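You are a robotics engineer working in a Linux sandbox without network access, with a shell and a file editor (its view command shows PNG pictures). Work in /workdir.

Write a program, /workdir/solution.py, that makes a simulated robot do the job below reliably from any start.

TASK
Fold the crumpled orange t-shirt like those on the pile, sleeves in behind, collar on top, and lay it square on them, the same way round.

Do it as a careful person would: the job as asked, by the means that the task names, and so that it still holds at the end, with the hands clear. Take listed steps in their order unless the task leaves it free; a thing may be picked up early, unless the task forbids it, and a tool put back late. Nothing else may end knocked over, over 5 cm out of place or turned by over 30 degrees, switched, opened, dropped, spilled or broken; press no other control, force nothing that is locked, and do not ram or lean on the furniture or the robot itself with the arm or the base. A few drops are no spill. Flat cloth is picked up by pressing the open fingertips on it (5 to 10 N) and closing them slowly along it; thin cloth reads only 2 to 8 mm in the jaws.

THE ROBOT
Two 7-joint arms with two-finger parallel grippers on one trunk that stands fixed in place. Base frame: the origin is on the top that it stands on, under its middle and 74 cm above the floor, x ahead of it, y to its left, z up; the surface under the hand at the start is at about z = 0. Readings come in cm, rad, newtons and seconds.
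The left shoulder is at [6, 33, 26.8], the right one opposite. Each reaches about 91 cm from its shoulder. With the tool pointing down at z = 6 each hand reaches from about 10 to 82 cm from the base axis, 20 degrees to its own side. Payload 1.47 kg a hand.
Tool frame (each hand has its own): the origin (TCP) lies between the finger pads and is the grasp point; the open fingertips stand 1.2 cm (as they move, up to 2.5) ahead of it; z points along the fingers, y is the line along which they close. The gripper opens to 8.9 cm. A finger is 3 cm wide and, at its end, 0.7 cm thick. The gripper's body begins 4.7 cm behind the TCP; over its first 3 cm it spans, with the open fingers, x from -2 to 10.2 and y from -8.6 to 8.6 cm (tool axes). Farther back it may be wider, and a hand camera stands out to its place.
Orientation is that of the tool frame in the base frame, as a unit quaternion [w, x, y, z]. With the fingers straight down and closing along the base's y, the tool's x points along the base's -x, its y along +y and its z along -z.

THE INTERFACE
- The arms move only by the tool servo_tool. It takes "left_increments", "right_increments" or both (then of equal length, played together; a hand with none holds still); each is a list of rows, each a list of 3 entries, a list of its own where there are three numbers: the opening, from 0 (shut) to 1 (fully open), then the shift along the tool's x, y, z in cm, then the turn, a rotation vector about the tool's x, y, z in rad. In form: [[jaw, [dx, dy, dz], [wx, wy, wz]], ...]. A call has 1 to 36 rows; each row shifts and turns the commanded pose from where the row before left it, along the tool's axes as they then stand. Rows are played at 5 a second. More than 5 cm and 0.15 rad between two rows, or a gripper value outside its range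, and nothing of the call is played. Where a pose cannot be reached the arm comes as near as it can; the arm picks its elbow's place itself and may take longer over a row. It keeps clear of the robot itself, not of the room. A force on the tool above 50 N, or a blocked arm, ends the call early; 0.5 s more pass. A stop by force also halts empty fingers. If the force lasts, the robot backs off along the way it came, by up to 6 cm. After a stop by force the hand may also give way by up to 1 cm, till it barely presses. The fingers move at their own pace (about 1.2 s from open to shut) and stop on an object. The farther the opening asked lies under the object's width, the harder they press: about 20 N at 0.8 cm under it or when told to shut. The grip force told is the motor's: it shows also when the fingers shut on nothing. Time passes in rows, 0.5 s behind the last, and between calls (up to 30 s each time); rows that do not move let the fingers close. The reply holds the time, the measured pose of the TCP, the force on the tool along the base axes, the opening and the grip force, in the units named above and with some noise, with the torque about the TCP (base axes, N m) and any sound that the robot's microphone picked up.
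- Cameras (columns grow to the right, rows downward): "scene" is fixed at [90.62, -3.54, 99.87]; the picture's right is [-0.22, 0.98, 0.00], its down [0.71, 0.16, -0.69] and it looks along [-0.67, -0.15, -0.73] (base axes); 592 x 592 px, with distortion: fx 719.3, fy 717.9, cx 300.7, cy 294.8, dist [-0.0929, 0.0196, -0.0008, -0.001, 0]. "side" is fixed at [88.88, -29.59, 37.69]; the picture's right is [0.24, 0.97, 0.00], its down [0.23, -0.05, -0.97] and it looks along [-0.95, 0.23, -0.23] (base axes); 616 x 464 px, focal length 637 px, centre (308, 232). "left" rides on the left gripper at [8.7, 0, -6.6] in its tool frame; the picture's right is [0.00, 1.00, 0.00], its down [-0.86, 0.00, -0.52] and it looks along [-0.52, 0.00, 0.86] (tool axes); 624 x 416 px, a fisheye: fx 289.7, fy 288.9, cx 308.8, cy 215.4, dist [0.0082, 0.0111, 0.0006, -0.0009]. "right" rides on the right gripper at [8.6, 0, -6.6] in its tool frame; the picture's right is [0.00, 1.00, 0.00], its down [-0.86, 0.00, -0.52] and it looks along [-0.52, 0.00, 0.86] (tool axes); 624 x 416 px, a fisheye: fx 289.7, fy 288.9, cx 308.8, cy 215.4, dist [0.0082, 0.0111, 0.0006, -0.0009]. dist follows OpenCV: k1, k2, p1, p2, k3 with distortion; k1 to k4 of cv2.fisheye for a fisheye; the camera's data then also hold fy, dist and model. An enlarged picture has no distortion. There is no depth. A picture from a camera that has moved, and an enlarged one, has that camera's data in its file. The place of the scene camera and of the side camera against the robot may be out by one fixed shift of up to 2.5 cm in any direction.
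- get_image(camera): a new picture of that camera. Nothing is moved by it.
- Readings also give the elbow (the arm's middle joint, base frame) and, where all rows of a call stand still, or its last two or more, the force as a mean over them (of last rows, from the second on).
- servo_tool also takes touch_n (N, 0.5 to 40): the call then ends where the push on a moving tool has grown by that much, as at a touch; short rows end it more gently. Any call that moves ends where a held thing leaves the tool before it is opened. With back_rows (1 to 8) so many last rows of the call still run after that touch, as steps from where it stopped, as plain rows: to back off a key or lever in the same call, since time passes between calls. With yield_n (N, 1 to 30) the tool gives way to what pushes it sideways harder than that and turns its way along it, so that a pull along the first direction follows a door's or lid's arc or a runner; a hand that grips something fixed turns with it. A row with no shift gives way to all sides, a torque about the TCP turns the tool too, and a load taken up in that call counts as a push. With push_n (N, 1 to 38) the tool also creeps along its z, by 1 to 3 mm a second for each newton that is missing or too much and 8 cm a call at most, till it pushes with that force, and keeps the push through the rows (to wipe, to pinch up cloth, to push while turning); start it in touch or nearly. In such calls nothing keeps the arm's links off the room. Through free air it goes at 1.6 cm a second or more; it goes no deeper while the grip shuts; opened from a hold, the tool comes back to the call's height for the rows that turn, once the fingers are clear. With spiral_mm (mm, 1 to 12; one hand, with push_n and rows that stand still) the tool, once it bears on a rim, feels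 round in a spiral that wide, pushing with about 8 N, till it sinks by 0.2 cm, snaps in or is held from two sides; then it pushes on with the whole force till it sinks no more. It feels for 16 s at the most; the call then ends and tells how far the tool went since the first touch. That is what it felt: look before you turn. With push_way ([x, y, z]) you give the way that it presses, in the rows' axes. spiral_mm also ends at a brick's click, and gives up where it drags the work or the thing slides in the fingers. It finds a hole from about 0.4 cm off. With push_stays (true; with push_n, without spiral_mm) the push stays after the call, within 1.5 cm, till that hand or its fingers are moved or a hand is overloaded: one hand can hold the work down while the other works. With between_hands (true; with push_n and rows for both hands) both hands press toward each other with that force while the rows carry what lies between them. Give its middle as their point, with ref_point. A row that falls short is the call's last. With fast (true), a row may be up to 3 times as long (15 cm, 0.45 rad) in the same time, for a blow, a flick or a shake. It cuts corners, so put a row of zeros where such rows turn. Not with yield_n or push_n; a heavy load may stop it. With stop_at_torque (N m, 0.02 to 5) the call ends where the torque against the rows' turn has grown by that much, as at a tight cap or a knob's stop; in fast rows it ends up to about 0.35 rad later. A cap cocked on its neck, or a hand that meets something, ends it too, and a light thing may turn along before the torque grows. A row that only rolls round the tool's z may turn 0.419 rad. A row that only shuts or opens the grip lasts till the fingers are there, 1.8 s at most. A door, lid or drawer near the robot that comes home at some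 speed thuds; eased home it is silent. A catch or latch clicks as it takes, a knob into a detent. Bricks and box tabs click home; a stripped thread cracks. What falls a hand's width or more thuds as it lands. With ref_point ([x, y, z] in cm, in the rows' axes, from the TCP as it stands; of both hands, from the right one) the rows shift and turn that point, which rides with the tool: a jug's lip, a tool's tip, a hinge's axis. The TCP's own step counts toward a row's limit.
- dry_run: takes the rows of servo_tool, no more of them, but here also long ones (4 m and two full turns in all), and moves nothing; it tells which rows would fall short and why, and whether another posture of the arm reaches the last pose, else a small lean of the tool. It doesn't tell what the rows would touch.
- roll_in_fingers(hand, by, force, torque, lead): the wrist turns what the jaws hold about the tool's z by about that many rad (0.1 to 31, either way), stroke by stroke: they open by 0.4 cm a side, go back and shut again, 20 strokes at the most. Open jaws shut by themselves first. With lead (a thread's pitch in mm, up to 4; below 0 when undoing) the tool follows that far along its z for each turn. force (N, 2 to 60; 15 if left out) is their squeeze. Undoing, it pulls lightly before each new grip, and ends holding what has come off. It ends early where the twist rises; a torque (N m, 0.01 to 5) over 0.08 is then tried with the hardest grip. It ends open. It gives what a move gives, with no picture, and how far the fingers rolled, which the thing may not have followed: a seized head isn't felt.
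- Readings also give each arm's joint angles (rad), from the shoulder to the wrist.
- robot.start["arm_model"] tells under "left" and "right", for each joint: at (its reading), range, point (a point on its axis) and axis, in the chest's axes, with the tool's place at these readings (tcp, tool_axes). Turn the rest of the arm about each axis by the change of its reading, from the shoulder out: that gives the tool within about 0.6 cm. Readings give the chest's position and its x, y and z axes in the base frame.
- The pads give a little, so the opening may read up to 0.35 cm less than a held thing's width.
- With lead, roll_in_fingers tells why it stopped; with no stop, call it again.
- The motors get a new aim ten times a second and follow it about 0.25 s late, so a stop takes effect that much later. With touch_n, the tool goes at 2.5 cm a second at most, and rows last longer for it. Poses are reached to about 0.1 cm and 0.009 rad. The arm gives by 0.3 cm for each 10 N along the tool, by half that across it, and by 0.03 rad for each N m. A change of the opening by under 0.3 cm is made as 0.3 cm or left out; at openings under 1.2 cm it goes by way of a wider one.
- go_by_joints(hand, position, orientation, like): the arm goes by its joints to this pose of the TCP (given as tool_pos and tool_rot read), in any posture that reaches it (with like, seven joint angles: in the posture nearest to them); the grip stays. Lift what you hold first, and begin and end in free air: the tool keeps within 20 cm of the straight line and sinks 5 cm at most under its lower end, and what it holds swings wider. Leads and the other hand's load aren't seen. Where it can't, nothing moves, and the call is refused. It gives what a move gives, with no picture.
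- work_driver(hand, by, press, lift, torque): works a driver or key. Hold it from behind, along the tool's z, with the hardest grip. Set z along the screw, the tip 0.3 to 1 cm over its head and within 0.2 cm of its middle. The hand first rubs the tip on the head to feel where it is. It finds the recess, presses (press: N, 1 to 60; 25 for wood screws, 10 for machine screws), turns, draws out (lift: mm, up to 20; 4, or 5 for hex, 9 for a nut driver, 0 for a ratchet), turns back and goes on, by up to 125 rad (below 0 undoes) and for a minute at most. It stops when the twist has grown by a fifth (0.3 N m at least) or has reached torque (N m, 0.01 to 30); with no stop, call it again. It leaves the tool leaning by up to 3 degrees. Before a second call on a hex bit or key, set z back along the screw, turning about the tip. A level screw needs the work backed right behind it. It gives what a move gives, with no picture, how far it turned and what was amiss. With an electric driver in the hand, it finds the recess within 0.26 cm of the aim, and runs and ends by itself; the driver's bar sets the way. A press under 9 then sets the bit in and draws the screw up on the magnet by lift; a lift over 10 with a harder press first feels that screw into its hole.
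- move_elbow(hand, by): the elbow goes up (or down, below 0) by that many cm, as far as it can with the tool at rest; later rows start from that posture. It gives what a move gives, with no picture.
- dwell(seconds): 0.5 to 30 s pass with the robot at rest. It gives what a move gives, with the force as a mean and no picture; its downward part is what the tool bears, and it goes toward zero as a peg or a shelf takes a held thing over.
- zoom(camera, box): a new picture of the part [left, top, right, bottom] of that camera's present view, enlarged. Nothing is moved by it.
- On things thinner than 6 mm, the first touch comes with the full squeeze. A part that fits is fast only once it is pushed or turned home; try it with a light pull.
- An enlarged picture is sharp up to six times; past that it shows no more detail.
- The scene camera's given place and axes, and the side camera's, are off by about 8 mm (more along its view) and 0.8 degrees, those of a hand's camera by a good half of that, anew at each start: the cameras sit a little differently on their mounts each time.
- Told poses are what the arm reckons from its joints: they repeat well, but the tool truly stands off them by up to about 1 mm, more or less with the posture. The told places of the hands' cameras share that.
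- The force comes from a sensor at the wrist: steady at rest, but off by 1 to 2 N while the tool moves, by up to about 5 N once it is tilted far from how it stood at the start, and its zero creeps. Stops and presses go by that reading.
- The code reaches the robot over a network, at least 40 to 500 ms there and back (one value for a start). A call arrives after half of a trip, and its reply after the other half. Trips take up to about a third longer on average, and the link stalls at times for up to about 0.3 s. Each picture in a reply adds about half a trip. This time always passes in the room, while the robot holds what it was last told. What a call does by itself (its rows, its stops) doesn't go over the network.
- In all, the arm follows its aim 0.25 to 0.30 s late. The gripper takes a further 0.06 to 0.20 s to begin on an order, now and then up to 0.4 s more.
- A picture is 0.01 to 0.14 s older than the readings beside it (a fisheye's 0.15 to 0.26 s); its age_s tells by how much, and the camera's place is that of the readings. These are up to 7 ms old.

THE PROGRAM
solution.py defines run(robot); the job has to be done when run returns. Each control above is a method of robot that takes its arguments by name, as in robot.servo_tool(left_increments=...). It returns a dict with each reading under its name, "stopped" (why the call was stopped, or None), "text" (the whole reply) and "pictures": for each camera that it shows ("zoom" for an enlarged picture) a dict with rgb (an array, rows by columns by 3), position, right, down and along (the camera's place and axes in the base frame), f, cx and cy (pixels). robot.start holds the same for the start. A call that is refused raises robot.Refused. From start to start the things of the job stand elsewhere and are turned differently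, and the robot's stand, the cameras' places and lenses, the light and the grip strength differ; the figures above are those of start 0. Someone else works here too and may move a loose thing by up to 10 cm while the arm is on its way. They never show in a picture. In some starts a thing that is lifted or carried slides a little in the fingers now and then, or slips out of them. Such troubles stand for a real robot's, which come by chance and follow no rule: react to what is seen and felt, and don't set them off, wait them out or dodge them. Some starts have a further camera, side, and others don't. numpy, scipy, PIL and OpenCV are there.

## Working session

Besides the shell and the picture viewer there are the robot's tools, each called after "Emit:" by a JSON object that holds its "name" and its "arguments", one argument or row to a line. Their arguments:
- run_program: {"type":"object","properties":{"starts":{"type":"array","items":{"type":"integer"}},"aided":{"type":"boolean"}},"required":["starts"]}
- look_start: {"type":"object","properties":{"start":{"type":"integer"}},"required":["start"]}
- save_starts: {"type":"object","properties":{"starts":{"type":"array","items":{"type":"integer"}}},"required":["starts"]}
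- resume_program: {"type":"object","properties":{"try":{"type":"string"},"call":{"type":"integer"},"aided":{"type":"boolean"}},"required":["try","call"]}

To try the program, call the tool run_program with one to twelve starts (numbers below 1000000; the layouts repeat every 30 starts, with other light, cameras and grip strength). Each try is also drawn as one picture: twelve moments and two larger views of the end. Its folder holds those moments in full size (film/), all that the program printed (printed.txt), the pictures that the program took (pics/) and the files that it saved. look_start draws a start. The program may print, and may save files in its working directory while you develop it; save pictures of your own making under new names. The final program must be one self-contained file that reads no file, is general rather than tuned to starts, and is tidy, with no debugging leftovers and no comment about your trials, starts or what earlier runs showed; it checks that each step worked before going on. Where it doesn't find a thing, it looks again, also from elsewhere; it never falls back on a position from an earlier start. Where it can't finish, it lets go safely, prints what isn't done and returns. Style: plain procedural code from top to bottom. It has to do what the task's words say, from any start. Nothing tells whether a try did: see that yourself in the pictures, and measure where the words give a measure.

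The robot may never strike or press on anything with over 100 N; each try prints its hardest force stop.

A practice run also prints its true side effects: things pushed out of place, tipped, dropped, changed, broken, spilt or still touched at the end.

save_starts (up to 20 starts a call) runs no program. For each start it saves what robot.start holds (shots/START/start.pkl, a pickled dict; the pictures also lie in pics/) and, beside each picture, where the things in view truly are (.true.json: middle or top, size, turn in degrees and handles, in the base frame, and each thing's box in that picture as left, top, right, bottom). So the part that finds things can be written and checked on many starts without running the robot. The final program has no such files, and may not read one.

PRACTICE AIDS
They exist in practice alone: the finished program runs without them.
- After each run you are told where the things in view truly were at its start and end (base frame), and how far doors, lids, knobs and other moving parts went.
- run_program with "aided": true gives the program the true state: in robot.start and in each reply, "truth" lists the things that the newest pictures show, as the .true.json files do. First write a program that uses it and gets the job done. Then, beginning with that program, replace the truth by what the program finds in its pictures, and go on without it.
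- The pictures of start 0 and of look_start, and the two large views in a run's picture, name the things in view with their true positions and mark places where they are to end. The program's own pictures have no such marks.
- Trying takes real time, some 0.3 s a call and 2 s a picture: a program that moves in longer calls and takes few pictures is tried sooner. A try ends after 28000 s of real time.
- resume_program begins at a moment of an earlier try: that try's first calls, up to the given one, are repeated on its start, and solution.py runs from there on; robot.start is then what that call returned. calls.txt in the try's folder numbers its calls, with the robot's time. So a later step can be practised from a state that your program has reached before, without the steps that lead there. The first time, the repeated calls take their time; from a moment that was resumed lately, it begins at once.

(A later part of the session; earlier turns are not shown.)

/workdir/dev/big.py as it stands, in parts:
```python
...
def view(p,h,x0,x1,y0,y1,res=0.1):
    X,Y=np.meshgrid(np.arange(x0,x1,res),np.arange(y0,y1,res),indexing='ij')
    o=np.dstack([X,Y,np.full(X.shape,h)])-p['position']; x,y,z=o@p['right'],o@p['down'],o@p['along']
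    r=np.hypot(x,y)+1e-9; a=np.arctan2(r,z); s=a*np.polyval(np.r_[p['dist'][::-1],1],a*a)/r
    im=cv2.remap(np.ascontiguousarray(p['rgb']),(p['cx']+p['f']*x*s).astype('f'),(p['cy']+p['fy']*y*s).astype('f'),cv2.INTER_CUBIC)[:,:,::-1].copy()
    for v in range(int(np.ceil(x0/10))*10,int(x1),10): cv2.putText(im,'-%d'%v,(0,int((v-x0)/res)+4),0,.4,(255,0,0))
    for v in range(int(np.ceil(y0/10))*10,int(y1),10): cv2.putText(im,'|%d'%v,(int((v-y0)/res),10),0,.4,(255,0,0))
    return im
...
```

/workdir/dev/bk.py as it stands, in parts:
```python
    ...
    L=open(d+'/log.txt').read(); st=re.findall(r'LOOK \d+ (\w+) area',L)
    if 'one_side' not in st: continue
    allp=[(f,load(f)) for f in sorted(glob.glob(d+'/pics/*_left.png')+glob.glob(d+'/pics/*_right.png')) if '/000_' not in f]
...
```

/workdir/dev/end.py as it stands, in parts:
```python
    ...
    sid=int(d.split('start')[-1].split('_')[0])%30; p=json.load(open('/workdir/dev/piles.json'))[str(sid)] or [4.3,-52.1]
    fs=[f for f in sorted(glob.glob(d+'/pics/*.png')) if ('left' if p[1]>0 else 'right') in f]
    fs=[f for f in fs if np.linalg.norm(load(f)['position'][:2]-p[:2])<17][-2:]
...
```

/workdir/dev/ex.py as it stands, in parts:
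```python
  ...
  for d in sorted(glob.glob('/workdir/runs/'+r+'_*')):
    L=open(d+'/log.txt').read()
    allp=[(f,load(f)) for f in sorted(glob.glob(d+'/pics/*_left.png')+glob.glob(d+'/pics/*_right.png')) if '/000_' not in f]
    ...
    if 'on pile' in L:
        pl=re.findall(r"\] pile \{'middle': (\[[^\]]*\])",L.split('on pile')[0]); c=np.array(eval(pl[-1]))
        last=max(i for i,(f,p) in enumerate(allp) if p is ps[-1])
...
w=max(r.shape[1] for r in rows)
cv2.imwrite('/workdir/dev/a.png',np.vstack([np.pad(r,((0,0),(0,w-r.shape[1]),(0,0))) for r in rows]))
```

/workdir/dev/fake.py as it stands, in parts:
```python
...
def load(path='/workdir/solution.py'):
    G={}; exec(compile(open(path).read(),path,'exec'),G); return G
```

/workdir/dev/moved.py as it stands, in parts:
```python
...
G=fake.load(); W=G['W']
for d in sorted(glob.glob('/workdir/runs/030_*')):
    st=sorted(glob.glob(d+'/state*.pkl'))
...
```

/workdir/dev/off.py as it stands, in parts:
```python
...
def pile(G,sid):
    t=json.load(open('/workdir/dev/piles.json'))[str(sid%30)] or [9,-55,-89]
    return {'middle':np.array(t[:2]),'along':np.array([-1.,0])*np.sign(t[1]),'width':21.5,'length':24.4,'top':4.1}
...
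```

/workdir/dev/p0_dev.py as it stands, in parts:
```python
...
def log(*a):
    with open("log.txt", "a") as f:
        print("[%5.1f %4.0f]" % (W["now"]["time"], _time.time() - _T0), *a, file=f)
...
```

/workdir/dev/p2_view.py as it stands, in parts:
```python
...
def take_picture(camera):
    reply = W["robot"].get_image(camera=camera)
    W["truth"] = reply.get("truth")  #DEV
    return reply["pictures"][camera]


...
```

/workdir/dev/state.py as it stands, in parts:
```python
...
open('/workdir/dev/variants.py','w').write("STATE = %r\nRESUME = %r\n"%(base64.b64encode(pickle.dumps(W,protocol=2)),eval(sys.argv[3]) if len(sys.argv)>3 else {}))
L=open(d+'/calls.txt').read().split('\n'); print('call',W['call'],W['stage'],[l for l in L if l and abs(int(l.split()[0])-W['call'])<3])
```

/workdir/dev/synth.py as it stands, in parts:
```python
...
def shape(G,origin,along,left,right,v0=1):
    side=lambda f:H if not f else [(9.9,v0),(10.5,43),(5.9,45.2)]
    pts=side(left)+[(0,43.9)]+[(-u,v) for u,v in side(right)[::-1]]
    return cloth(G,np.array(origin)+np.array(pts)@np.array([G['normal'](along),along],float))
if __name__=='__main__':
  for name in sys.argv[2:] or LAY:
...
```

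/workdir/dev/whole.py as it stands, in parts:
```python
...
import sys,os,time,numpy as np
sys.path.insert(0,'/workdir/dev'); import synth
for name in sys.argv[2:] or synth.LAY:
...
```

```bash
cd /workdir; cat > dev/piles.py <<'E'
"""piles.py RUN: the packet before each placing and the pile after it."""
import sys,glob,cv2,numpy as np,re,os
sys.path.insert(0,'/workdir/dev'); from big import view; from cam import load
num=lambda d:int(d.split('start')[-1].split('_')[0]); S=float(os.environ.get('S',0.12))
def pics(d):
    calls=[int(l.split()[0]) for l in open(d+'/calls.txt') if 'get_image' in l]
    fs=[f for f in sorted(glob.glob(d+'/pics/*.png')) if '/000_' not in f]
    return list(zip(calls[-len(fs):],fs))
if __name__=='__main__':
  ims=[]
  for d in sorted(glob.glob('/workdir/runs/'+sys.argv[1]+'*'),key=num):
    if sys.argv[2:] and str(num(d)) not in sys.argv[2:]: continue
    L=open(d+'/log.txt').read().split('\n'); allp=pics(d); pile=None; last=None
    for i,l in enumerate(L):
        m=re.search(r"\] pile \{'middle': (\[[^\]]*\])",l)
        if m: pile=np.array(eval(m.group(1)))
        m=re.search(r"LOOK (\d+) (halved|on_pile) area (\d+) print \d+ call (\d+) (\{'middle': (\[[^\]]*\]))?",l)
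        if m and int(m.group(3))>0: last=(int(m.group(4)),np.array(eval(m.group(6))))
        elif m:
            n=int(m.group(4)); after=[f for k,f in allp if k>n][:2]
            f=[f for k,f in allp if k<=last[0]][-2]; c=last[1]
            ims.append(view(load(f),1.5,c[0]-17,c[0]+17,c[1]-16,c[1]+16,S))
            for f in after[:1]:
                im=view(load(f),6,pile[0]-17,pile[0]+17,pile[1]-16,pile[1]+16,S)
                px=lambda p:(int((p[1]-pile[1]+16)/S),int((p[0]-pile[0]+17)/S))
                cv2.rectangle(im,px(pile-[11.3,10.2]),px(pile+[11.3,10.2]),(255,0,0),1)
                cv2.putText(im,'%d L%s'%(num(d),m.group(1)),(5,25),0,.6,(255,0,0),2); ims.append(im)
  n=int(os.environ.get('N',6))
  while len(ims)%n: ims.append(ims[0]*0)
  cv2.imwrite('/workdir/dev/a.png',np.vstack([np.hstack([j[:ims[0].shape[0]-1,:ims[0].shape[1]-1] for j in ims[i:i+n]]) for i in range(0,len(ims),n)]))
E
python3 dev/piles.py 043
```

```text
(no output)
```

View /workdir/dev/a.png

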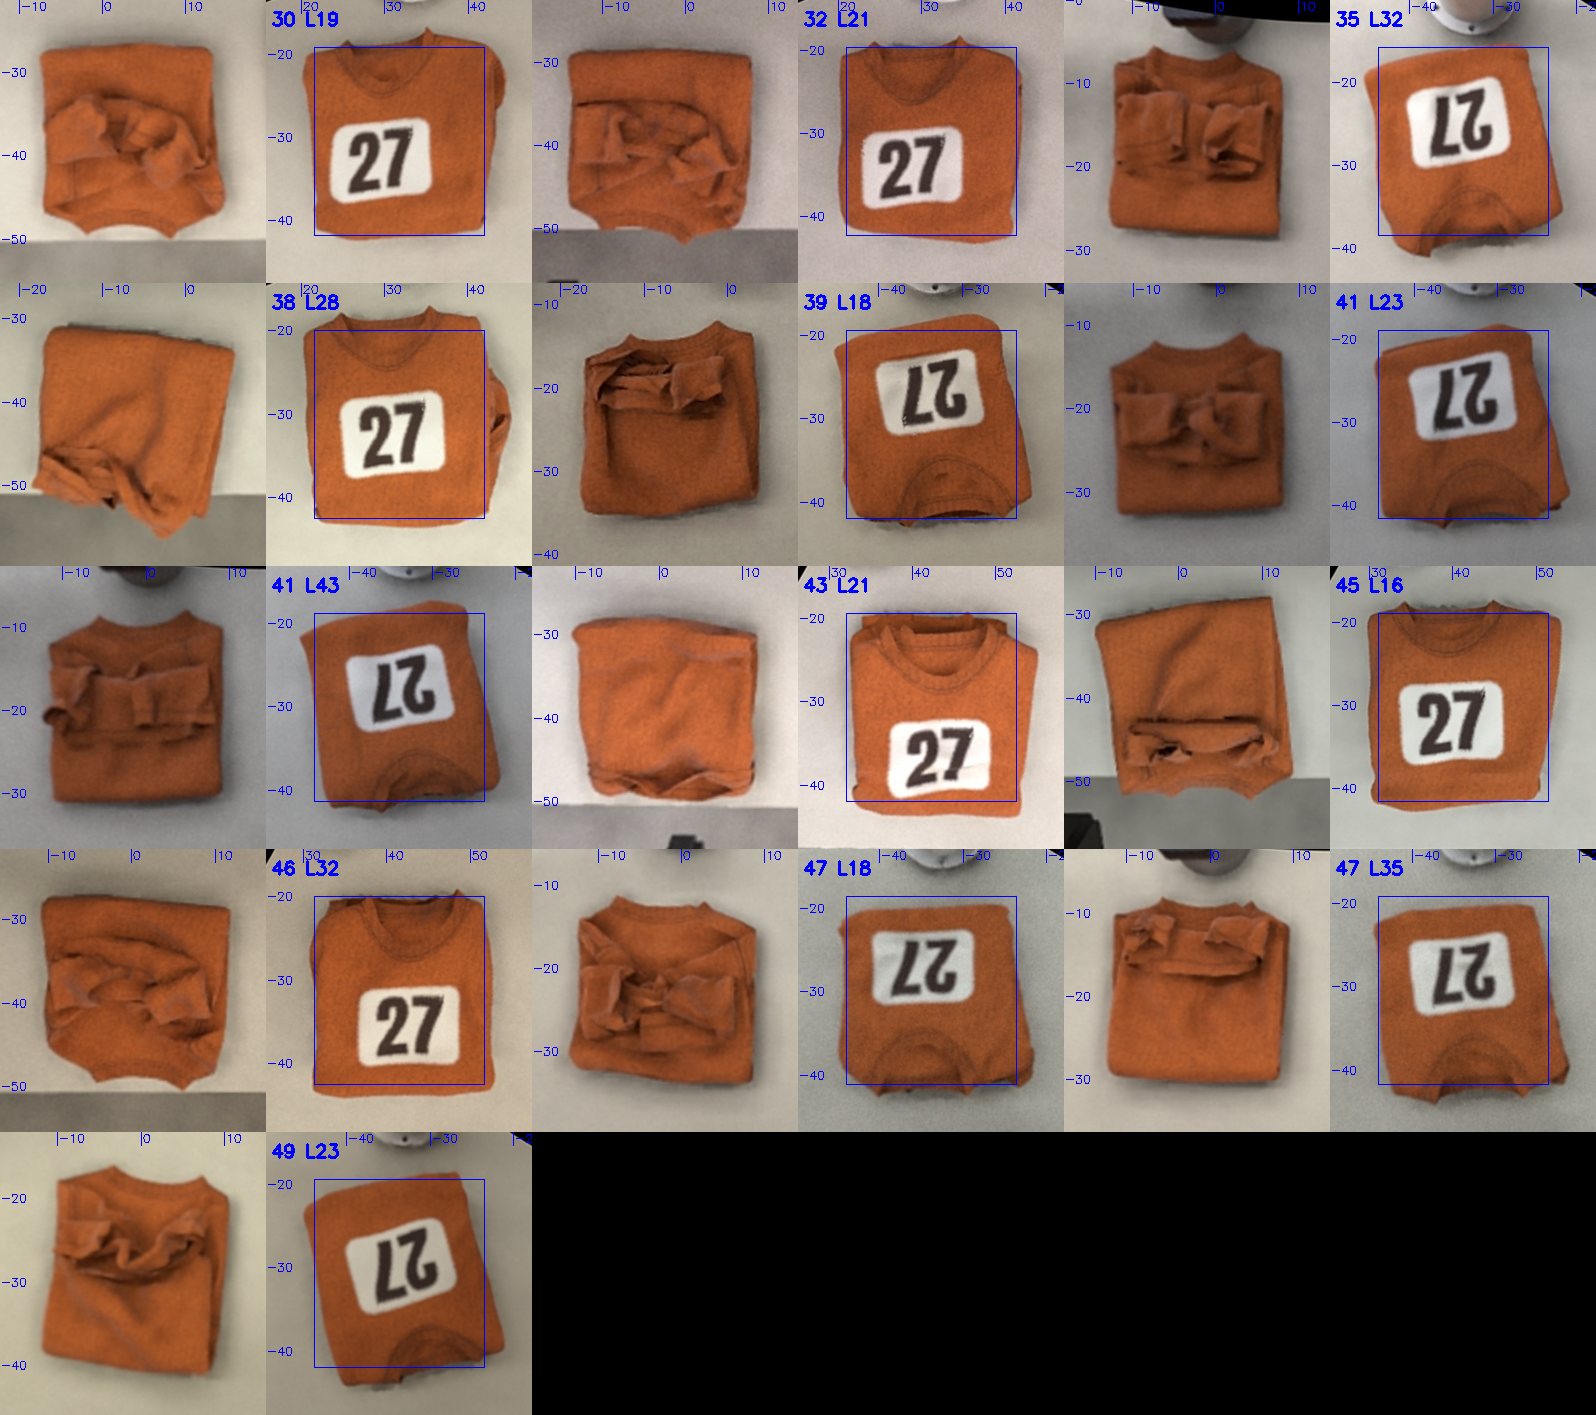

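```bash
cd /workdir; ls runs/043_start46/film; python3 -c "
import cv2
im=cv2.imread('runs/043_start46/film.png'); print(im.shape)"; for s in 30 32 35 38 39 41 43 45 46 47 49; do echo == $s; grep -E "  half|  place" runs/043_start$s/log.txt | cut -c1-260; done | head -40
```

```text
00_0s.png
01_25s.png
02_51s.png
03_78s.png
04_103s.png
05_131s.png
06_169s.png
07_226s.png
08_281s.png
09_347s.png
10_432s.png
11_514s.png
(1000, 1280, 3)
== 30
[270.9 2973]   half [[[5.0, 18.0, 1.0], [5.0, 17.0, 16.0], [5.0, 16.0, 4.0], [5.0, 34.0, 19.0], [5.0, 44.0, 14.0], [5.0, 47.0, 9.0]], [[365.0, 17.0, 1.0], [365.0, 18.0, -13.0], [365.0, 14.0, -13.0], [365.0, 36.0, -13.0], [365.0, 47.0, -9.0], [365.0, 49.0, -6.0
[300.4 3194]   place [[[273.0, -0.0, 9.0], [273.0, -12.0, 8.0], [273.0, 10.0, 16.0], [270.0, 52.0, 15.0]], [[93.0, 0.0, -0.0], [93.0, -12.0, -1.0], [93.0, 11.0, -15.0], [90.0, 37.0, -30.0]]]
[338.5 3348]   place [[[272.0, -1.0, 25.0], [272.0, -23.0, 25.0], [272.0, 13.0, 17.0], [270.0, 52.0, 15.0]], [[272.0, 0.0, -4.0], [272.0, -22.0, -4.0], [272.0, 10.0, -15.0], [270.0, 37.0, -30.0]]]
== 32
[413.0 4445]   half [[[-4.0, 15.0, -1.0], [-4.0, 16.0, 13.0], [-4.0, 16.0, 13.0], [-4.0, 36.0, 12.0], [-4.0, 45.0, 6.0], [-4.0, 48.0, 2.0]], [[356.0, 26.0, -2.0], [356.0, 25.0, -16.0], [356.0, 19.0, -7.0], [356.0, 33.0, -14.0], [356.0, 43.0, -12.0], [356.0, 47
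[456.7 4710]   place [[[269.0, 0.0, 1.0], [269.0, -12.0, 2.0], [269.0, 12.0, 16.0], [270.0, 52.0, 15.0]], [[89.0, -0.0, -1.0], [89.0, -12.0, -1.0], [89.0, 9.0, -18.0], [90.0, 37.0, -30.0]]]
== 35
[547.7 5257]   half [[[0.0, -11.0, 0.0], [0.0, -11.0, 14.0], [0.0, -2.0, 15.0], [0.0, -34.0, 1.0], [0.0, -23.0, 7.0], [0.0, -29.0, 25.0]], [[360.0, -10.0, 0.0], [360.0, -10.0, -14.0], [360.0, -29.0, 13.0], [360.0, -42.0, -12.0], [360.0, -18.0, -1.0], [360.0, -
[670.8 5558]   place [[[88.0, 0.0, 9.0], [88.0, 22.0, 8.0], [88.0, -5.0, 15.0], [100.0, -26.0, 47.0]], [[88.0, -1.0, -23.0], [88.0, 21.0, -24.0], [88.0, 12.0, -14.0], [99.0, -31.0, -58.0]]]
== 38
[488.2 4294]   half [[[-9.0, 10.0, -2.0], [-9.0, 12.0, 13.0], [-9.0, 16.0, 11.0], [-9.0, 36.0, 9.0], [-9.0, 48.0, 7.0], [-9.0, 42.0, 7.0]], [[351.0, 29.0, -5.0], [351.0, 26.0, -19.0], [351.0, 21.0, -4.0], [351.0, 33.0, -19.0], [351.0, 44.0, -17.0], [351.0, 46.
[551.1 4533]   place [[[259.0, 1.0, 3.0], [259.0, -11.0, 5.0], [259.0, 12.0, 13.0], [272.0, 52.0, 16.0]], [[79.0, 0.0, 0.0], [79.0, -12.0, 2.0], [79.0, 7.0, -20.0], [92.0, 32.0, -29.0]]]
== 39
[287.4 2677]   half [[[3.0, -11.0, -0.0], [3.0, -12.0, 14.0], [3.0, -20.0, 3.0], [3.0, -38.0, 15.0], [3.0, -42.0, 23.0], [3.0, -21.0, 29.0]], [[363.0, -14.0, -1.0], [363.0, -14.0, -15.0], [363.0, -13.0, -14.0], [363.0, -30.0, -7.0], [363.0, -29.0, 9.0], [363.0
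[401.1 3026]   place [[[93.0, -0.0, 9.0], [93.0, 22.0, 10.0], [93.0, -14.0, 23.0], [97.0, -43.0, 39.0]], [[93.0, 1.0, -19.0], [93.0, 23.0, -18.0], [93.0, 9.0, 1.0], [97.0, -37.0, -42.0]]]
== 41
[306.1 3028]   half [[[1.0, -11.0, -0.0], [1.0, -11.0, 14.0], [1.0, -6.0, 17.0], [1.0, -22.0, 13.0], [1.0, -38.0, 5.0], [1.0, -19.0, 7.0]], [[361.0, -11.0, -0.0], [361.0, -11.0, -15.0], [361.0, -10.0, -14.0], [361.0, -25.0, -5.0], [361.0, -26.0, -5.0], [361.0,
[392.1 3340]   place [[[93.0, -0.0, 9.0], [93.0, 12.0, 10.0], [93.0, -7.0, 21.0], [99.0, -43.0, 45.0]], [[93.0, 1.0, -25.0], [93.0, 13.0, -24.0], [93.0, -7.0, -14.0], [99.0, -33.0, -44.0]]]
[776.0 5897]   half [[[2.0, -4.0, -0.0], [2.0, -5.0, 14.0], [2.0, -12.0, 11.0], [2.0, -31.0, 5.0], [2.0, -30.0, 2.0], [2.0, -13.0, 5.0]], [[362.0, -8.0, -0.0], [362.0, -8.0, -15.0], [362.0, -13.0, -11.0], [362.0, -28.0, -8.0], [362.0, -30.0, 1.0], [362.0, -12.
[863.4 6140]   place [[[91.0, -0.0, 10.0], [91.0, 12.0, 10.0], [91.0, 1.0, 21.0], [100.0, -30.0, 37.0]], [[91.0, 1.0, -22.0], [91.0, 13.0, -21.0], [91.0, -4.0, -11.0], [100.0, -32.0, -34.0]]]
== 43
[295.9 2992]   half [[[-4.0, 20.0, -1.0], [-4.0, 21.0, 13.0], [-4.0, 29.0, 11.0], [-4.0, 39.0, 11.0], [-4.0, 46.0, 11.0], [-4.0, 49.0, 10.0]], [[356.0, 26.0, -2.0], [356.0, 25.0, -16.0], [356.0, 12.0, -7.0], [356.0, 34.0, -17.0], [356.0, 45.0, -19.0], [356.0, 
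[362.2 3280]   place [[[270.0, 0.0, 19.0], [270.0, -22.0, 19.0], [270.0, 6.0, 13.0], [270.0, 52.0, 15.0]], [[90.0, 0.0, 5.0], [90.0, -22.0, 5.0], [90.0, 10.0, -15.0], [90.0, 22.0, -40.0]]]
[427.2 3802]   place [[[268.0, 1.0, 26.0], [268.0, -11.0, 27.0], [268.0, 5.0, 13.0], [271.0, 52.0, 16.0]], [[268.0, -0.0, -1.0], [268.0, -12.0, -1.0], [268.0, 9.0, -18.0], [271.0, 22.0, -39.0]]]
== 45
[212.6 2209]   half [[[1.0, 25.0, 1.0], [1.0, 24.0, 15.0], [1.0, 22.0, 7.0], [1.0, 34.0, 17.0], [1.0, 46.0, 12.0], [1.0, 49.0, 8.0]], [[361.0, 24.0, 1.0], [361.0, 24.0, -14.0], [361.0, 16.0, -15.0], [361.0, 36.0, -15.0], [361.0, 46.0, -13.0], [361.0, 48.0, -10
[249.3 2443]   place [[[276.0, -3.0, 26.0], [276.0, -25.0, 24.0], [276.0, 10.0, 17.0], [270.0, 52.0, 15.0]], [[276.0, -0.0, 0.0], [276.0, -22.0, -2.0], [276.0, 12.0, -14.0], [270.0, 27.0, -40.0]]]
== 46
[433.9 4182]   half [[[0.0, 19.0, 0.0], [0.0, 19.0, 14.0], [0.0, 21.0, 11.0], [0.0, 35.0, 15.0], [0.0, 45.0, 12.0], [0.0, 48.0, 8.0]], [[360.0, 20.0, -0.0], [360.0, 20.0, -15.0], [360.0, 16.0, -13.0], [360.0, 35.0, -14.0], [360.0, 45.0, -12.0], [360.0, 48.0, -
[463.9 4402]   place [[[267.0, 0.0, 1.0], [267.0, -12.0, 2.0], [267.0, 12.0, 15.0], [270.0, 52.0, 15.0]], [[87.0, -0.0, -3.0], [87.0, -12.0, -2.0], [87.0, 10.0, -15.0], [90.0, 27.0, -40.0]]]
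== 47
[219.1 2103]   half [[[2.0, -5.0, -0.0], [2.0, -6.0, 14.0], [2.0, -9.0, 18.0], [2.0, -22.0, 6.0], [2.0, -36.0, 2.0], [2.0, -34.0, -2.0]], [[362.0, -8.0, -0.0], [362.0, -8.0, -15.0], [362.0, -11.0, -9.0], [362.0, -28.0, -1.0], [362.0, -30.0, -1.0], [362.0, -16.
[299.6 2455]   place [[[87.0, 1.0, 12.0], [87.0, 23.0, 11.0], [87.0, -10.0, 12.0], [96.0, -42.0, 36.0]], [[87.0, -1.0, -14.0], [87.0, 21.0, -16.0], [87.0, 1.0, -13.0], [96.0, -27.0, -39.0]]]
[580.4 4839]   half [[[-1.0, -12.0, 0.0], [-1.0, -12.0, 15.0], [-1.0, 8.0, 21.0], [-1.0, -38.0, 5.0], [-1.0, -26.0, 7.0], [-1.0, -36.0, 20.0]], [[359.0, -12.0, 0.0], [359.0, -13.0, -14.0], [359.0, -19.0, 5.0], [359.0, -33.0, -7.0], [359.0, -16.0, -5.0], [359.0
[673.2 5129]   place [[[87.0, 1.0, 12.0], [87.0, 13.0, 12.0], [87.0, -4.0, 14.0], [95.0, -38.0, 38.0]], [[87.0, -1.0, -18.0], [87.0, 11.0, -19.0], [87.0, -2.0, -17.0], [95.0, -37.0, -37.0]]]
== 49
[416.1 4210]   half [[[2.0, -20.0, -1.0], [2.0, -20.0, 14.0], [2.0, -13.0, 4.0], [2.0, -40.0, 5.0], [2.0, -45.0, 5.0], [2.0, -39.0, 8.0]], [[362.0, -20.0, -1.0], [362.0, -20.0, -15.0], [362.0, -12.0, -17.0], [362.0, -19.0, -17.0], [362.0, -30.0, -7.0], [362.0,
[535.5 4578]   place [[[85.0, 1.0, 13.0], [85.0, 23.0, 11.0], [85.0, -2.0, 15.0], [100.0, -37.0, 39.0]], [[85.0, -2.0, -19.0], [85.0, 20.0, -20.0], [85.0, -8.0, -16.0], [100.0, -39.0, -33.0]]]
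```

View /workdir/runs/043_start46/film.png

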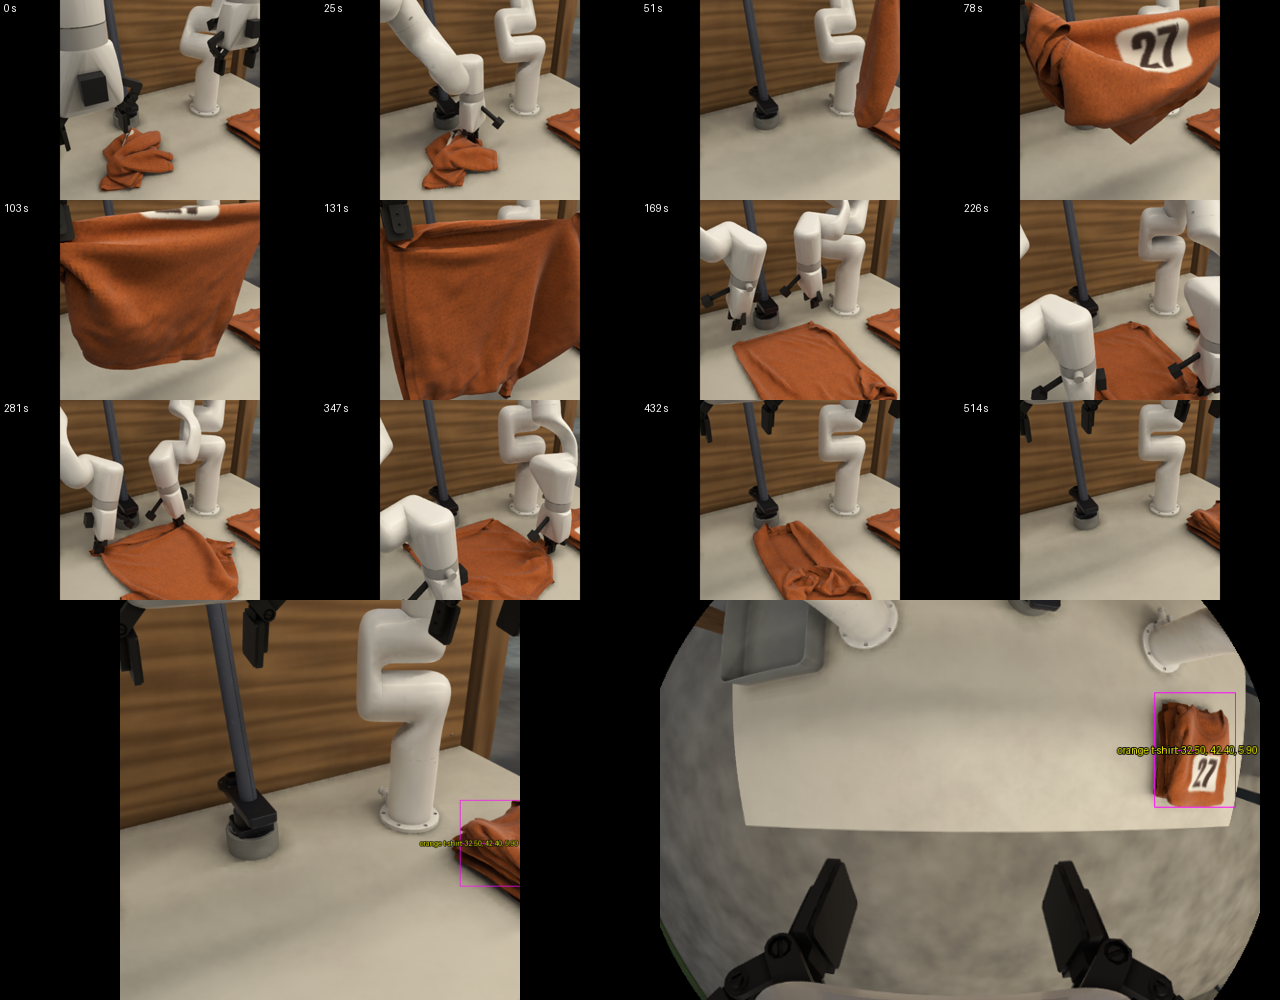

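```bash
cd /workdir; for s in 30 32 46 45 35 41 47 49; do echo == $s; python3 - $s <<'E'
import sys,re
L=open('runs/043_start%s/log.txt'%sys.argv[1]).read().split('\n')
k=[i for i,l in enumerate(L) if '  half' in l][0]
j=max(i for i in range(k) if 'LOOK' in L[i])
print(L[j][13:170])
pl=[l for l in L[j+1:k] if 'plan' in l]
print(len(pl),'plans')
for l in pl[:2]+pl[-2:]: print('  ',l[38:170])
for l in L[k+1:k+9]:
    print('     ',re.sub(r' q\[[^\]]*\]','',l[13:])[:200])
E
done 2>&1 | cut -c1-190 | head -120
```

```text
== 30
LOOK 14 both_sides area 849 print 0 call 130 {'middle': [26.07, 2.96], 'along': [1.0, 0.08], 'width': 22.19, 'length': 46.39, 'fill': 0.83} None
1 plans
   room 2.5 cost 3.9 it4 bend 7.6  tilts [18, 17]
   room 2.5 cost 3.9 it4 bend 7.6  tilts [18, 17]
          l [8.2, 7.9, 10.2, 4.9, 20.8, -0.5] g2.83 F[-0.1, 0.1, 0.1] r [9.4, -8.4, 10.2, 364.4, 19.5, -1.3] g2.79 F[0.5, -0.8, -0.2]
          l [8.2, 8.2, 1.6, 4.5, 18.6, 1.3] g2.83 F[0.3, 0.3, 2.8] r [9.6, -8.3, 1.5, 364.8, 17.6, 1.4] g2.83 F[0.2, -0.5, -0.3]
          l [8.2, 8.1, 1.4, 4.3, 18.4, 1.7] g2.89 F[0.9, -0.2, 6.9] r [9.3, -8.1, 0.8, 364.8, 17.2, 0.8] g2.83 F[1.0, -0.1, 7.2]
          l [8.2, 8.1, 1.0, 4.3, 17.3, 15.7] g0.47 F[-0.5, 2.1, 7.8] r [9.3, -7.4, 0.8, 364.9, 18.1, -5.6] g0.47 F[1.2, -1.5, 9.1]
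          !! left hand out of reach, approached as far as the arm can: row 7 (row 7: the arm would meet the robot's body; short by 0.1 cm and 0.07 rad)
        plan carry 2.9 it1 bend 0.1 
          l [21.4, 9.1, 13.9, 4.6, 33.9, 18.0] g0.40 F[0.0, 0.1, -0.3] r [22.6, -5.9, 13.9, 364.1, 36.2, -12.5] g0.36 F[0.1, -1.1, -0.2]
        plan carry 2.8 it0 bend 0.0 
== 32
LOOK 18 both_sides area 874 print 0 call 174 {'middle': [27.91, -1.86], 'along': [-1.0, 0.07], 'width': 21.99, 'length': 45.17, 'fill': 0.88} None
6 plans
   room 1.7 cost 5.8 it8 bend 10.0 Rjoints 2.1@3 Rself 1.7@3 tilts [14, 26]
   room 1.8 cost 6.4 it8 bend 9.5 Rjoints 2.1@3 Rself 1.8@3 tilts [11, 25]
   room 1.7 cost 8.4 it8 bend 15.6 Rjoints 2.1@3 Rself 1.7@3 tilts [20, 26]
   room -2.1 cost 14.9 it1 bend 2.2 Ljoints 1.5@7 Rjoints -1.8@3 Rself -2.1@3 Rmast 0.3@2 Rwalls 0.8@1 tilts [8, 1]
          l [10.7, 7.1, 10.1, -3.9, 13.8, -2.3] g2.80 F[-0.8, -0.4, 0.7] r [9.6, -9.9, 10.1, 356.2, 25.3, -2.9] g2.84 F[-0.5, -1.6, -0.2]
          l [10.7, 7.0, 1.5, -4.0, 14.6, -0.9] g2.80 F[-0.7, -0.2, 1.0] r [9.5, -10.0, 1.7, 355.8, 26.3, -1.9] g2.84 F[-0.4, -1.3, 0.3]
          l [10.6, 6.8, 1.0, -4.0, 14.4, -0.3] g2.84 F[-0.2, -0.6, 6.4] r [9.2, -9.8, 1.1, 355.8, 26.1, -2.5] g2.88 F[1.5, -0.9, 7.1]
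          l [10.5, 6.1, 0.9, -3.9, 15.6, 17.4] g0.72 F[-0.7, 0.5, 8.3] r [9.2, -9.1, 1.0, 355.9, 25.8, -11.8] g0.64 F[0.8, -2.7, 6.0]
        plan carry 2.4 it0 bend 0.0 
          l [24.0, 5.8, 13.7, -3.9, 35.7, 11.8] g0.48 F[-0.7, -0.2, 0.6] r [22.8, -9.8, 13.8, 356.4, 33.5, -13.5] g0.36 F[-0.5, -1.7, -0.5]
        plan carry 2.5 it0 bend 0.0 
          l [40.1, 5.1, 3.5, -3.6, 48.4, 2.0] g0.48 F[-1.1, 0.0, 1.8] r [39.1, -10.5, 3.5, 355.7, 46.7, -6.6] g0.36 F[-0.7, -2.3, 0.6]
== 46
LOOK 29 both_sides area 866 print 0 call 212 {'middle': [27.0, 0.88], 'along': [-1.0, 0.0], 'width': 21.5, 'length': 44.25, 'fill': 0.91} None
1 plans
   room 2.6 cost 3.8 it5 bend 6.3  tilts [19, 20]
   room 2.6 cost 3.8 it5 bend 6.3  tilts [19, 20]
          l [9.3, 9.3, 10.1, -0.1, 24.4, 2.5] g2.75 F[-0.1, -0.4, 0.1] r [9.1, -8.0, 10.2, 360.0, 16.7, 3.7] g2.81 F[0.0, 0.3, 0.3]
          l [9.2, 9.4, 1.7, -0.0, 19.6, -0.2] g2.75 F[0.5, -0.2, 2.5] r [9.3, -8.2, 1.7, 360.0, 20.3, 0.2] g2.81 F[0.2, 0.5, 0.5]
          l [9.2, 9.3, 1.4, 0.0, 19.3, 0.2] g2.81 F[1.1, -1.0, 7.0] r [9.0, -8.0, 0.9, 360.0, 20.0, -0.2] g2.84 F[1.8, 0.4, 5.8]
          l [9.2, 9.1, 1.2, 0.0, 19.4, 15.4] g0.59 F[0.8, -0.3, 8.0] r [9.0, -7.3, 0.8, 360.2, 20.1, -8.8] g0.53 F[0.8, 0.1, 5.4]
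          !! left hand out of reach, approached as far as the arm can: row 7 (row 7: the arm would meet the robot's body; short by 0.1 cm and 0.07 rad)
        plan carry 2.9 it1 bend 0.2 
          l [21.8, 8.7, 13.3, 0.1, 35.3, 16.5] g0.53 F[-0.5, -0.4, 0.1] r [22.0, -7.4, 13.4, 359.8, 34.6, -14.2] g0.32 F[0.2, 0.9, 0.2]
        plan carry 2.8 it0 bend 0.0 
== 45
LOOK 13 both_sides area 945 print 0 call 98 {'middle': [28.27, 2.52], 'along': [1.0, 0.02], 'width': 21.57, 'length': 48.45, 'fill': 0.9} None
4 plans
   room 1.8 cost 5.5 it5 bend 9.1 Ljoints 1.8@3 Rmast 1.9@2 tilts [24, 24]
   room 1.9 cost 6.0 it5 bend 7.7 Ljoints 1.9@3 tilts [23, 22]
   room 1.9 cost 7.0 it5 bend 8.8 Ljoints 1.9@3 Rmast 1.9@2 tilts [24, 24]
   room 2.0 cost 6.8 it5 bend 6.8 Ljoints 2.0@3 tilts [22, 20]
          l [7.7, 11.0, 10.1, 1.1, 23.1, -4.9] g2.83 F[-0.5, -0.3, 0.2] r [8.1, -6.2, 10.1, 361.3, 17.7, -2.9] g2.83 F[0.1, -0.2, -0.1]
          l [7.7, 10.8, 1.8, 1.5, 24.9, 0.9] g2.83 F[-0.2, -0.3, 0.6] r [8.0, -5.8, 1.7, 361.2, 24.4, 0.2] g2.81 F[0.1, -0.2, 0.1]
          l [7.4, 10.6, 1.2, 1.4, 24.8, 1.2] g2.89 F[-0.4, -0.5, 6.7] r [7.8, -5.7, 1.2, 361.2, 24.1, -0.2] g2.83 F[1.7, -0.1, 7.1]
          l [7.4, 10.0, 1.0, 1.2, 24.4, 13.6] g0.60 F[0.8, 0.7, 7.4] r [7.7, -5.1, 0.9, 361.4, 24.6, -14.6] g0.60 F[0.4, -0.6, 4.5]
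        plan carry 2.6 it0 bend 0.0 
          l [24.7, 10.4, 17.0, 1.6, 34.4, 16.6] g0.23 F[-0.1, -0.4, 0.2] r [25.0, -4.8, 17.4, 360.8, 35.4, -15.0] g0.52 F[0.1, -0.2, -0.5]
        plan carry 2.6 it0 bend 0.0 
          l [45.8, 10.6, 3.5, 1.1, 48.9, 7.7] g0.23 F[-0.5, -0.6, 0.8] r [46.1, -4.6, 3.6, 361.4, 48.2, -10.1] g0.52 F[-0.2, -0.1, 0.5]
== 35
LOOK 27 both_sides area 875 print 0 call 219 {'middle': [29.25, -1.88], 'along': [-1.0, 0.0], 'width': 20.5, 'length': 47.25, 'fill': 0.9} None
20 plans
   room -1.4 cost 13.8 it3 bend 13.2 Ljoints 0.9@7 Lself 1.4@7 Lmast 1.5@7 Lwalls 1.4@3 Rreach 1.8@4 Rjoints 0.1@3 Rself -1.0@7 Rmast -
   room -1.9 cost 14.1 it1 bend 2.4 Ljoints 0.2@3 Lself 1.2@7 Lmast -0.1@7 Lwalls 0.4@3 Rjoints -1.9@4 Rself -1.3@7 Rmast -0.7@7 Rwalls
   room -4.0 cost 22.0 it0 bend 0.0 Ljoints 1.4@3 Lmast -0.7@7 Lwalls -2.2@3 Rreach 2.0@4 Rjoints 1.8@3 Rself -4.0@7 Rmast 1.4@7 Rwalls
   room -1.3 cost 18.8 it3 bend 10.9 Ljoints -0.4@5 Lmast 0.0@7 Lwalls 2.0@3 Rjoints 0.5@3 Rself 0.7@7 Rmast -1.3@7 Rwalls 1.7@3 tilts 
          l [47.4, 5.9, 10.1, 0.2, -22.8, -1.3] g2.85 F[0.4, 0.3, 0.4] r [47.3, -9.9, 10.1, 360.0, -16.3, -7.7] g2.85 F[-0.4, -1.1, 0.3]
          l [47.5, 5.9, 1.4, -0.3, -11.1, -0.2] g2.85 F[0.7, 0.5, 0.4] r [47.4, -10.0, 1.4, 360.0, -10.4, -0.2] g2.85 F[-0.6, -1.1, 0.6]
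          l [47.7, 5.8, 0.6, -0.5, -11.2, 0.2] g2.85 F[-1.1, 0.3, 6.4] r [47.7, -9.9, 0.6, 360.0, -10.4, -0.3] g2.85 F[-1.3, -1.2, 5.9]
          l [47.8, 5.1, 0.6, 0.2, -11.3, 6.8] g0.43 F[0.1, 0.0, 5.5] r [47.7, -9.1, 0.6, 359.9, -10.6, -8.1] g0.35 F[0.1, -1.0, 5.2]
        plan carry 2.5 it6 bend 0.9 
          l [32.6, 5.2, 14.8, -0.5, -30.0, -1.7] g0.20 F[0.6, 0.1, 0.7] r [32.8, -9.1, 14.9, 360.0, -43.9, -12.0] g0.35 F[0.1, -1.6, 0.4]
        plan carry 0.3 it2 bend 1.2 Lreach 0.3@1 Ljoints 1.1@1 = 1.7@0
          l [15.0, 5.2, 3.5, 0.1, -33.5, 30.5] g0.20 F[0.3, 0.1, 1.2] r [15.0, -8.9, 3.5, 359.8, -30.7, -1.7] g0.35 F[-0.4, -1.5, 1.2]
== 41
LOOK 18 both_sides area 818 print 0 call 136 {'middle': [34.02, -1.94], 'along': [1.0, 0.02], 'width': 20.75, 'length': 44.57, 'fill': 0.88} None
7 plans
   room 1.4 cost 6.5 it2 bend 6.1 Ljoints 1.4@3 Lwalls 2.1@2 Rjoints 1.4@3 Rself 1.9@6 Rwalls 1.8@3 = 2.0@2 tilts [12, 13]
   room 1.9 cost 6.4 it7 bend 7.3 Ljoints 1.9@3 Rjoints 1.9@3 Rwalls 2.1@3 tilts [10, 11]
   room -0.4 cost 13.0 it3 bend 12.5 Ljoints 1.4@3 Lwalls 2.2@2 Rjoints 0.3@3 Rwalls -0.4@3 tilts [13, 25]
   room 1.7 cost 7.8 it1 bend 2.6 Ljoints 1.9@3 Rjoints 1.7@5 Rwalls 2.2@3 = 2.1@7 tilts [10, 11]
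          l [52.2, 7.3, 10.1, 1.5, -19.4, -3.7] g2.75 F[0.2, -0.6, 0.2] r [52.4, -8.6, 10.1, 361.4, -15.1, -8.8] g2.83 F[-1.2, 0.2, 0.4]
          l [52.2, 7.0, 1.3, 1.0, -10.8, 0.2] g2.75 F[0.0, -0.6, 0.0] r [52.5, -8.7, 1.4, 361.0, -11.1, -0.1] g2.83 F[-0.9, -0.4, 1.1]
          l [52.4, 6.9, 0.7, 0.9, -11.0, 0.6] g2.79 F[-1.4, -0.7, 6.3] r [52.7, -8.5, 1.0, 361.3, -11.1, -0.5] g2.83 F[-2.4, -0.1, 5.7]
          l [52.6, 6.3, 0.6, 0.9, -11.3, 9.0] g0.40 F[-0.3, 0.6, 5.2] r [52.8, -7.8, 0.8, 360.9, -11.1, -19.2] g0.63 F[-1.4, -1.1, 4.6]
        plan carry 2.5 it0 bend 0.0 
          l [38.6, 5.7, 13.9, 1.3, -21.3, 12.5] g0.40 F[-0.3, -1.1, -0.5] r [38.9, -8.4, 14.0, 361.3, -24.8, -5.0] g0.44 F[-1.8, 0.7, 0.5]
        plan carry 2.7 it1 bend 0.2 
          l [22.3, 5.1, 3.4, 1.2, -17.3, 4.7] g0.40 F[0.4, -0.6, -0.1] r [22.5, -9.3, 3.4, 361.3, -8.4, -5.5] g0.44 F[-0.8, 0.2, 0.8]
== 47
LOOK 13 both_sides area 855 print 0 call 98 {'middle': [33.68, -1.54], 'along': [1.0, 0.04], 'width': 21.55, 'length': 43.67, 'fill': 0.91} None
6 plans
   room 1.7 cost 6.0 it8 bend 8.1 Ljoints 1.7@3 tilts [11, 15]
   room 1.8 cost 6.0 it7 bend 3.6 Ljoints 2.2@3 Rjoints 1.8@3 tilts [8, 11]
   room -0.5 cost 11.9 it1 bend 3.3 Lwalls -0.5@3 Rjoints 1.5@3 Rself 0.1@7 Rwalls 1.9@3 tilts [20, 13]
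   room -0.2 cost 12.0 it2 bend 5.2 Ljoints 1.8@3 Lwalls 2.2@2 Rwalls -0.2@3 tilts [10, 25]
          l [50.9, 8.1, 10.1, 2.4, -6.2, -3.0] g2.84 F[0.0, -0.5, -0.3] r [51.4, -9.7, 10.0, 362.5, -9.1, 0.7] g2.76 F[0.0, -0.3, 0.0]
          l [50.8, 8.1, 1.2, 2.4, -5.5, -0.3] g2.84 F[0.1, -0.3, 0.5] r [51.5, -9.3, 1.3, 362.1, -8.1, -0.6] g2.76 F[0.7, 0.0, 0.5]
          l [51.0, 7.9, 0.8, 2.4, -5.8, -0.0] g2.88 F[-0.7, -0.6, 5.9] r [51.7, -9.2, 0.8, 362.2, -8.4, -1.0] g2.80 F[-1.1, 0.2, 6.1]
          l [51.1, 7.3, 0.6, 2.3, -6.3, 15.5] g0.60 F[-0.1, 0.9, 5.7] r [51.8, -8.4, 0.7, 362.1, -8.0, -16.4] g0.40 F[0.0, -0.7, 6.9]
        plan carry 2.6 it0 bend 0.0 
          l [38.4, 6.8, 13.0, 2.1, -22.0, 6.3] g0.52 F[0.2, -0.4, -0.1] r [39.0, -9.2, 12.8, 362.4, -27.2, -1.3] g0.36 F[0.8, 0.4, -0.5]
        plan carry 2.6 it0 bend 0.0 
          l [23.3, 5.9, 3.5, 2.3, -34.0, -2.4] g0.52 F[0.4, -0.3, 0.5] r [24.0, -9.9, 3.5, 362.1, -16.4, 0.0] g0.36 F[0.4, 0.5, 0.3]
== 49
LOOK 18 both_sides area 832 print 0 call 154 {'middle': [40.02, 0.07], 'along': [1.0, 0.04], 'width': 20.51, 'length': 45.6, 'fill': 0.89} None
14 plans
   room 0.8 cost 8.0 it2 bend 6.1 Ljoints 0.8@3 Lwalls 1.6@2 Rjoints 0.8@3 Rwalls 1.1@3 = 1.8@2 tilts [19, 20]
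   room 1.0 cost 8.2 it2 bend 5.4 Ljoints 1.1@3 Lwalls 2.0@2 Rjoints 1.0@3 Rwalls 1.6@3 = 2.0@2 tilts [17, 18]
   room -0.1 cost 14.7 it4 bend 17.5 Ljoints 1.8@3 Rreach 0.2@1 Rjoints 1.5@3 Rwalls -0.1@3 tilts [14, 28]
   room -1.9 cost 18.5 it2 bend 9.4 Ljoints 2.1@3 Lwalls -1.8@3 Rjoints 2.1@3 Rwalls -1.9@3 = 1.8@1 tilts [26, 28]
          l [59.4, 7.8, 9.9, 2.0, -25.2, 1.4] g2.75 F[0.5, 0.4, 0.8] r [60.2, -7.3, 10.1, 362.1, -27.3, -5.4] g2.79 F[-0.1, -0.7, 0.2]
          l [59.8, 7.9, 1.7, 2.1, -19.8, -0.6] g2.75 F[0.1, 0.4, 1.3] r [60.3, -7.4, 1.7, 362.0, -20.9, -0.5] g2.83 F[-0.3, -0.2, 0.4]
          l [60.1, 7.8, 1.2, 2.1, -19.9, -0.5] g2.75 F[-0.4, 0.5, 5.3] r [60.7, -7.2, 1.1, 362.0, -21.1, -0.9] g2.83 F[-1.4, -0.4, 5.5]
          l [60.2, 7.0, 1.0, 2.1, -20.7, 16.7] g0.47 F[0.7, 1.3, 3.7] r [60.8, -6.6, 0.9, 361.8, -20.6, -13.8] g0.47 F[0.5, -0.3, 5.1]
        plan carry 2.3 it3 bend 0.3 
          l [44.2, 6.8, 15.7, 2.2, -39.4, 2.2] g0.44 F[1.1, 0.6, 1.0] r [44.6, -6.9, 15.5, 362.1, -15.3, -16.3] g0.40 F[-0.1, -0.6, 0.0]
        plan carry 2.7 it0 bend 0.0 
          l [25.5, 6.4, 3.5, 1.8, -38.6, 7.8] g0.44 F[1.2, 1.2, 1.3] r [26.0, -7.3, 3.6, 362.2, -13.0, -0.2] g0.40 F[0.3, -0.1, 0.4]
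```

```bash
cd /workdir; cat > dev/stage.py <<'E'
"""stage.py RUN stage [starts]: enlarged looks of one stage ('flat' is the look before one_side)."""
import sys,glob,cv2,numpy as np,re,os
sys.path.insert(0,'/workdir/dev'); from big import view; from cam import load; from piles import pics,num
S=float(os.environ.get('S',0.16)); ims=[]; want=sys.argv[2]
for d in sorted(glob.glob('/workdir/runs/'+sys.argv[1]+'*'),key=num):
    if sys.argv[3:] and str(num(d)) not in sys.argv[3:]: continue
    L=re.findall(r"LOOK (\d+) (\w+) area (\d+) print \d+ call (\d+)",open(d+'/log.txt').read()); allp=pics(d)
    for i,(n,st,a,c) in enumerate(L):
        if st==want or (want=='flat' and st=='open' and L[i+1:] and L[i+1][1]=='one_side'):
            f=[f for k,f in allp if k<=int(c)][-2]
            im=view(load(f),1.0,0,64,*{'flat':(-29,27),'one_side':(-30,18)}.get(want,(-19,17)),S)
            cv2.putText(im,'%d L%s'%(num(d),n),(30,28),0,.6,(255,0,0),2); ims.append(im)
n=int(1900/ims[0].shape[1])
while len(ims)%n: ims.append(ims[0]*0)
cv2.imwrite('/workdir/dev/a.png',np.vstack([np.hstack(ims[i:i+n]) for i in range(0,len(ims),n)]))
E
python3 dev/stage.py 043 both_sides
```

```text
(no output)
```

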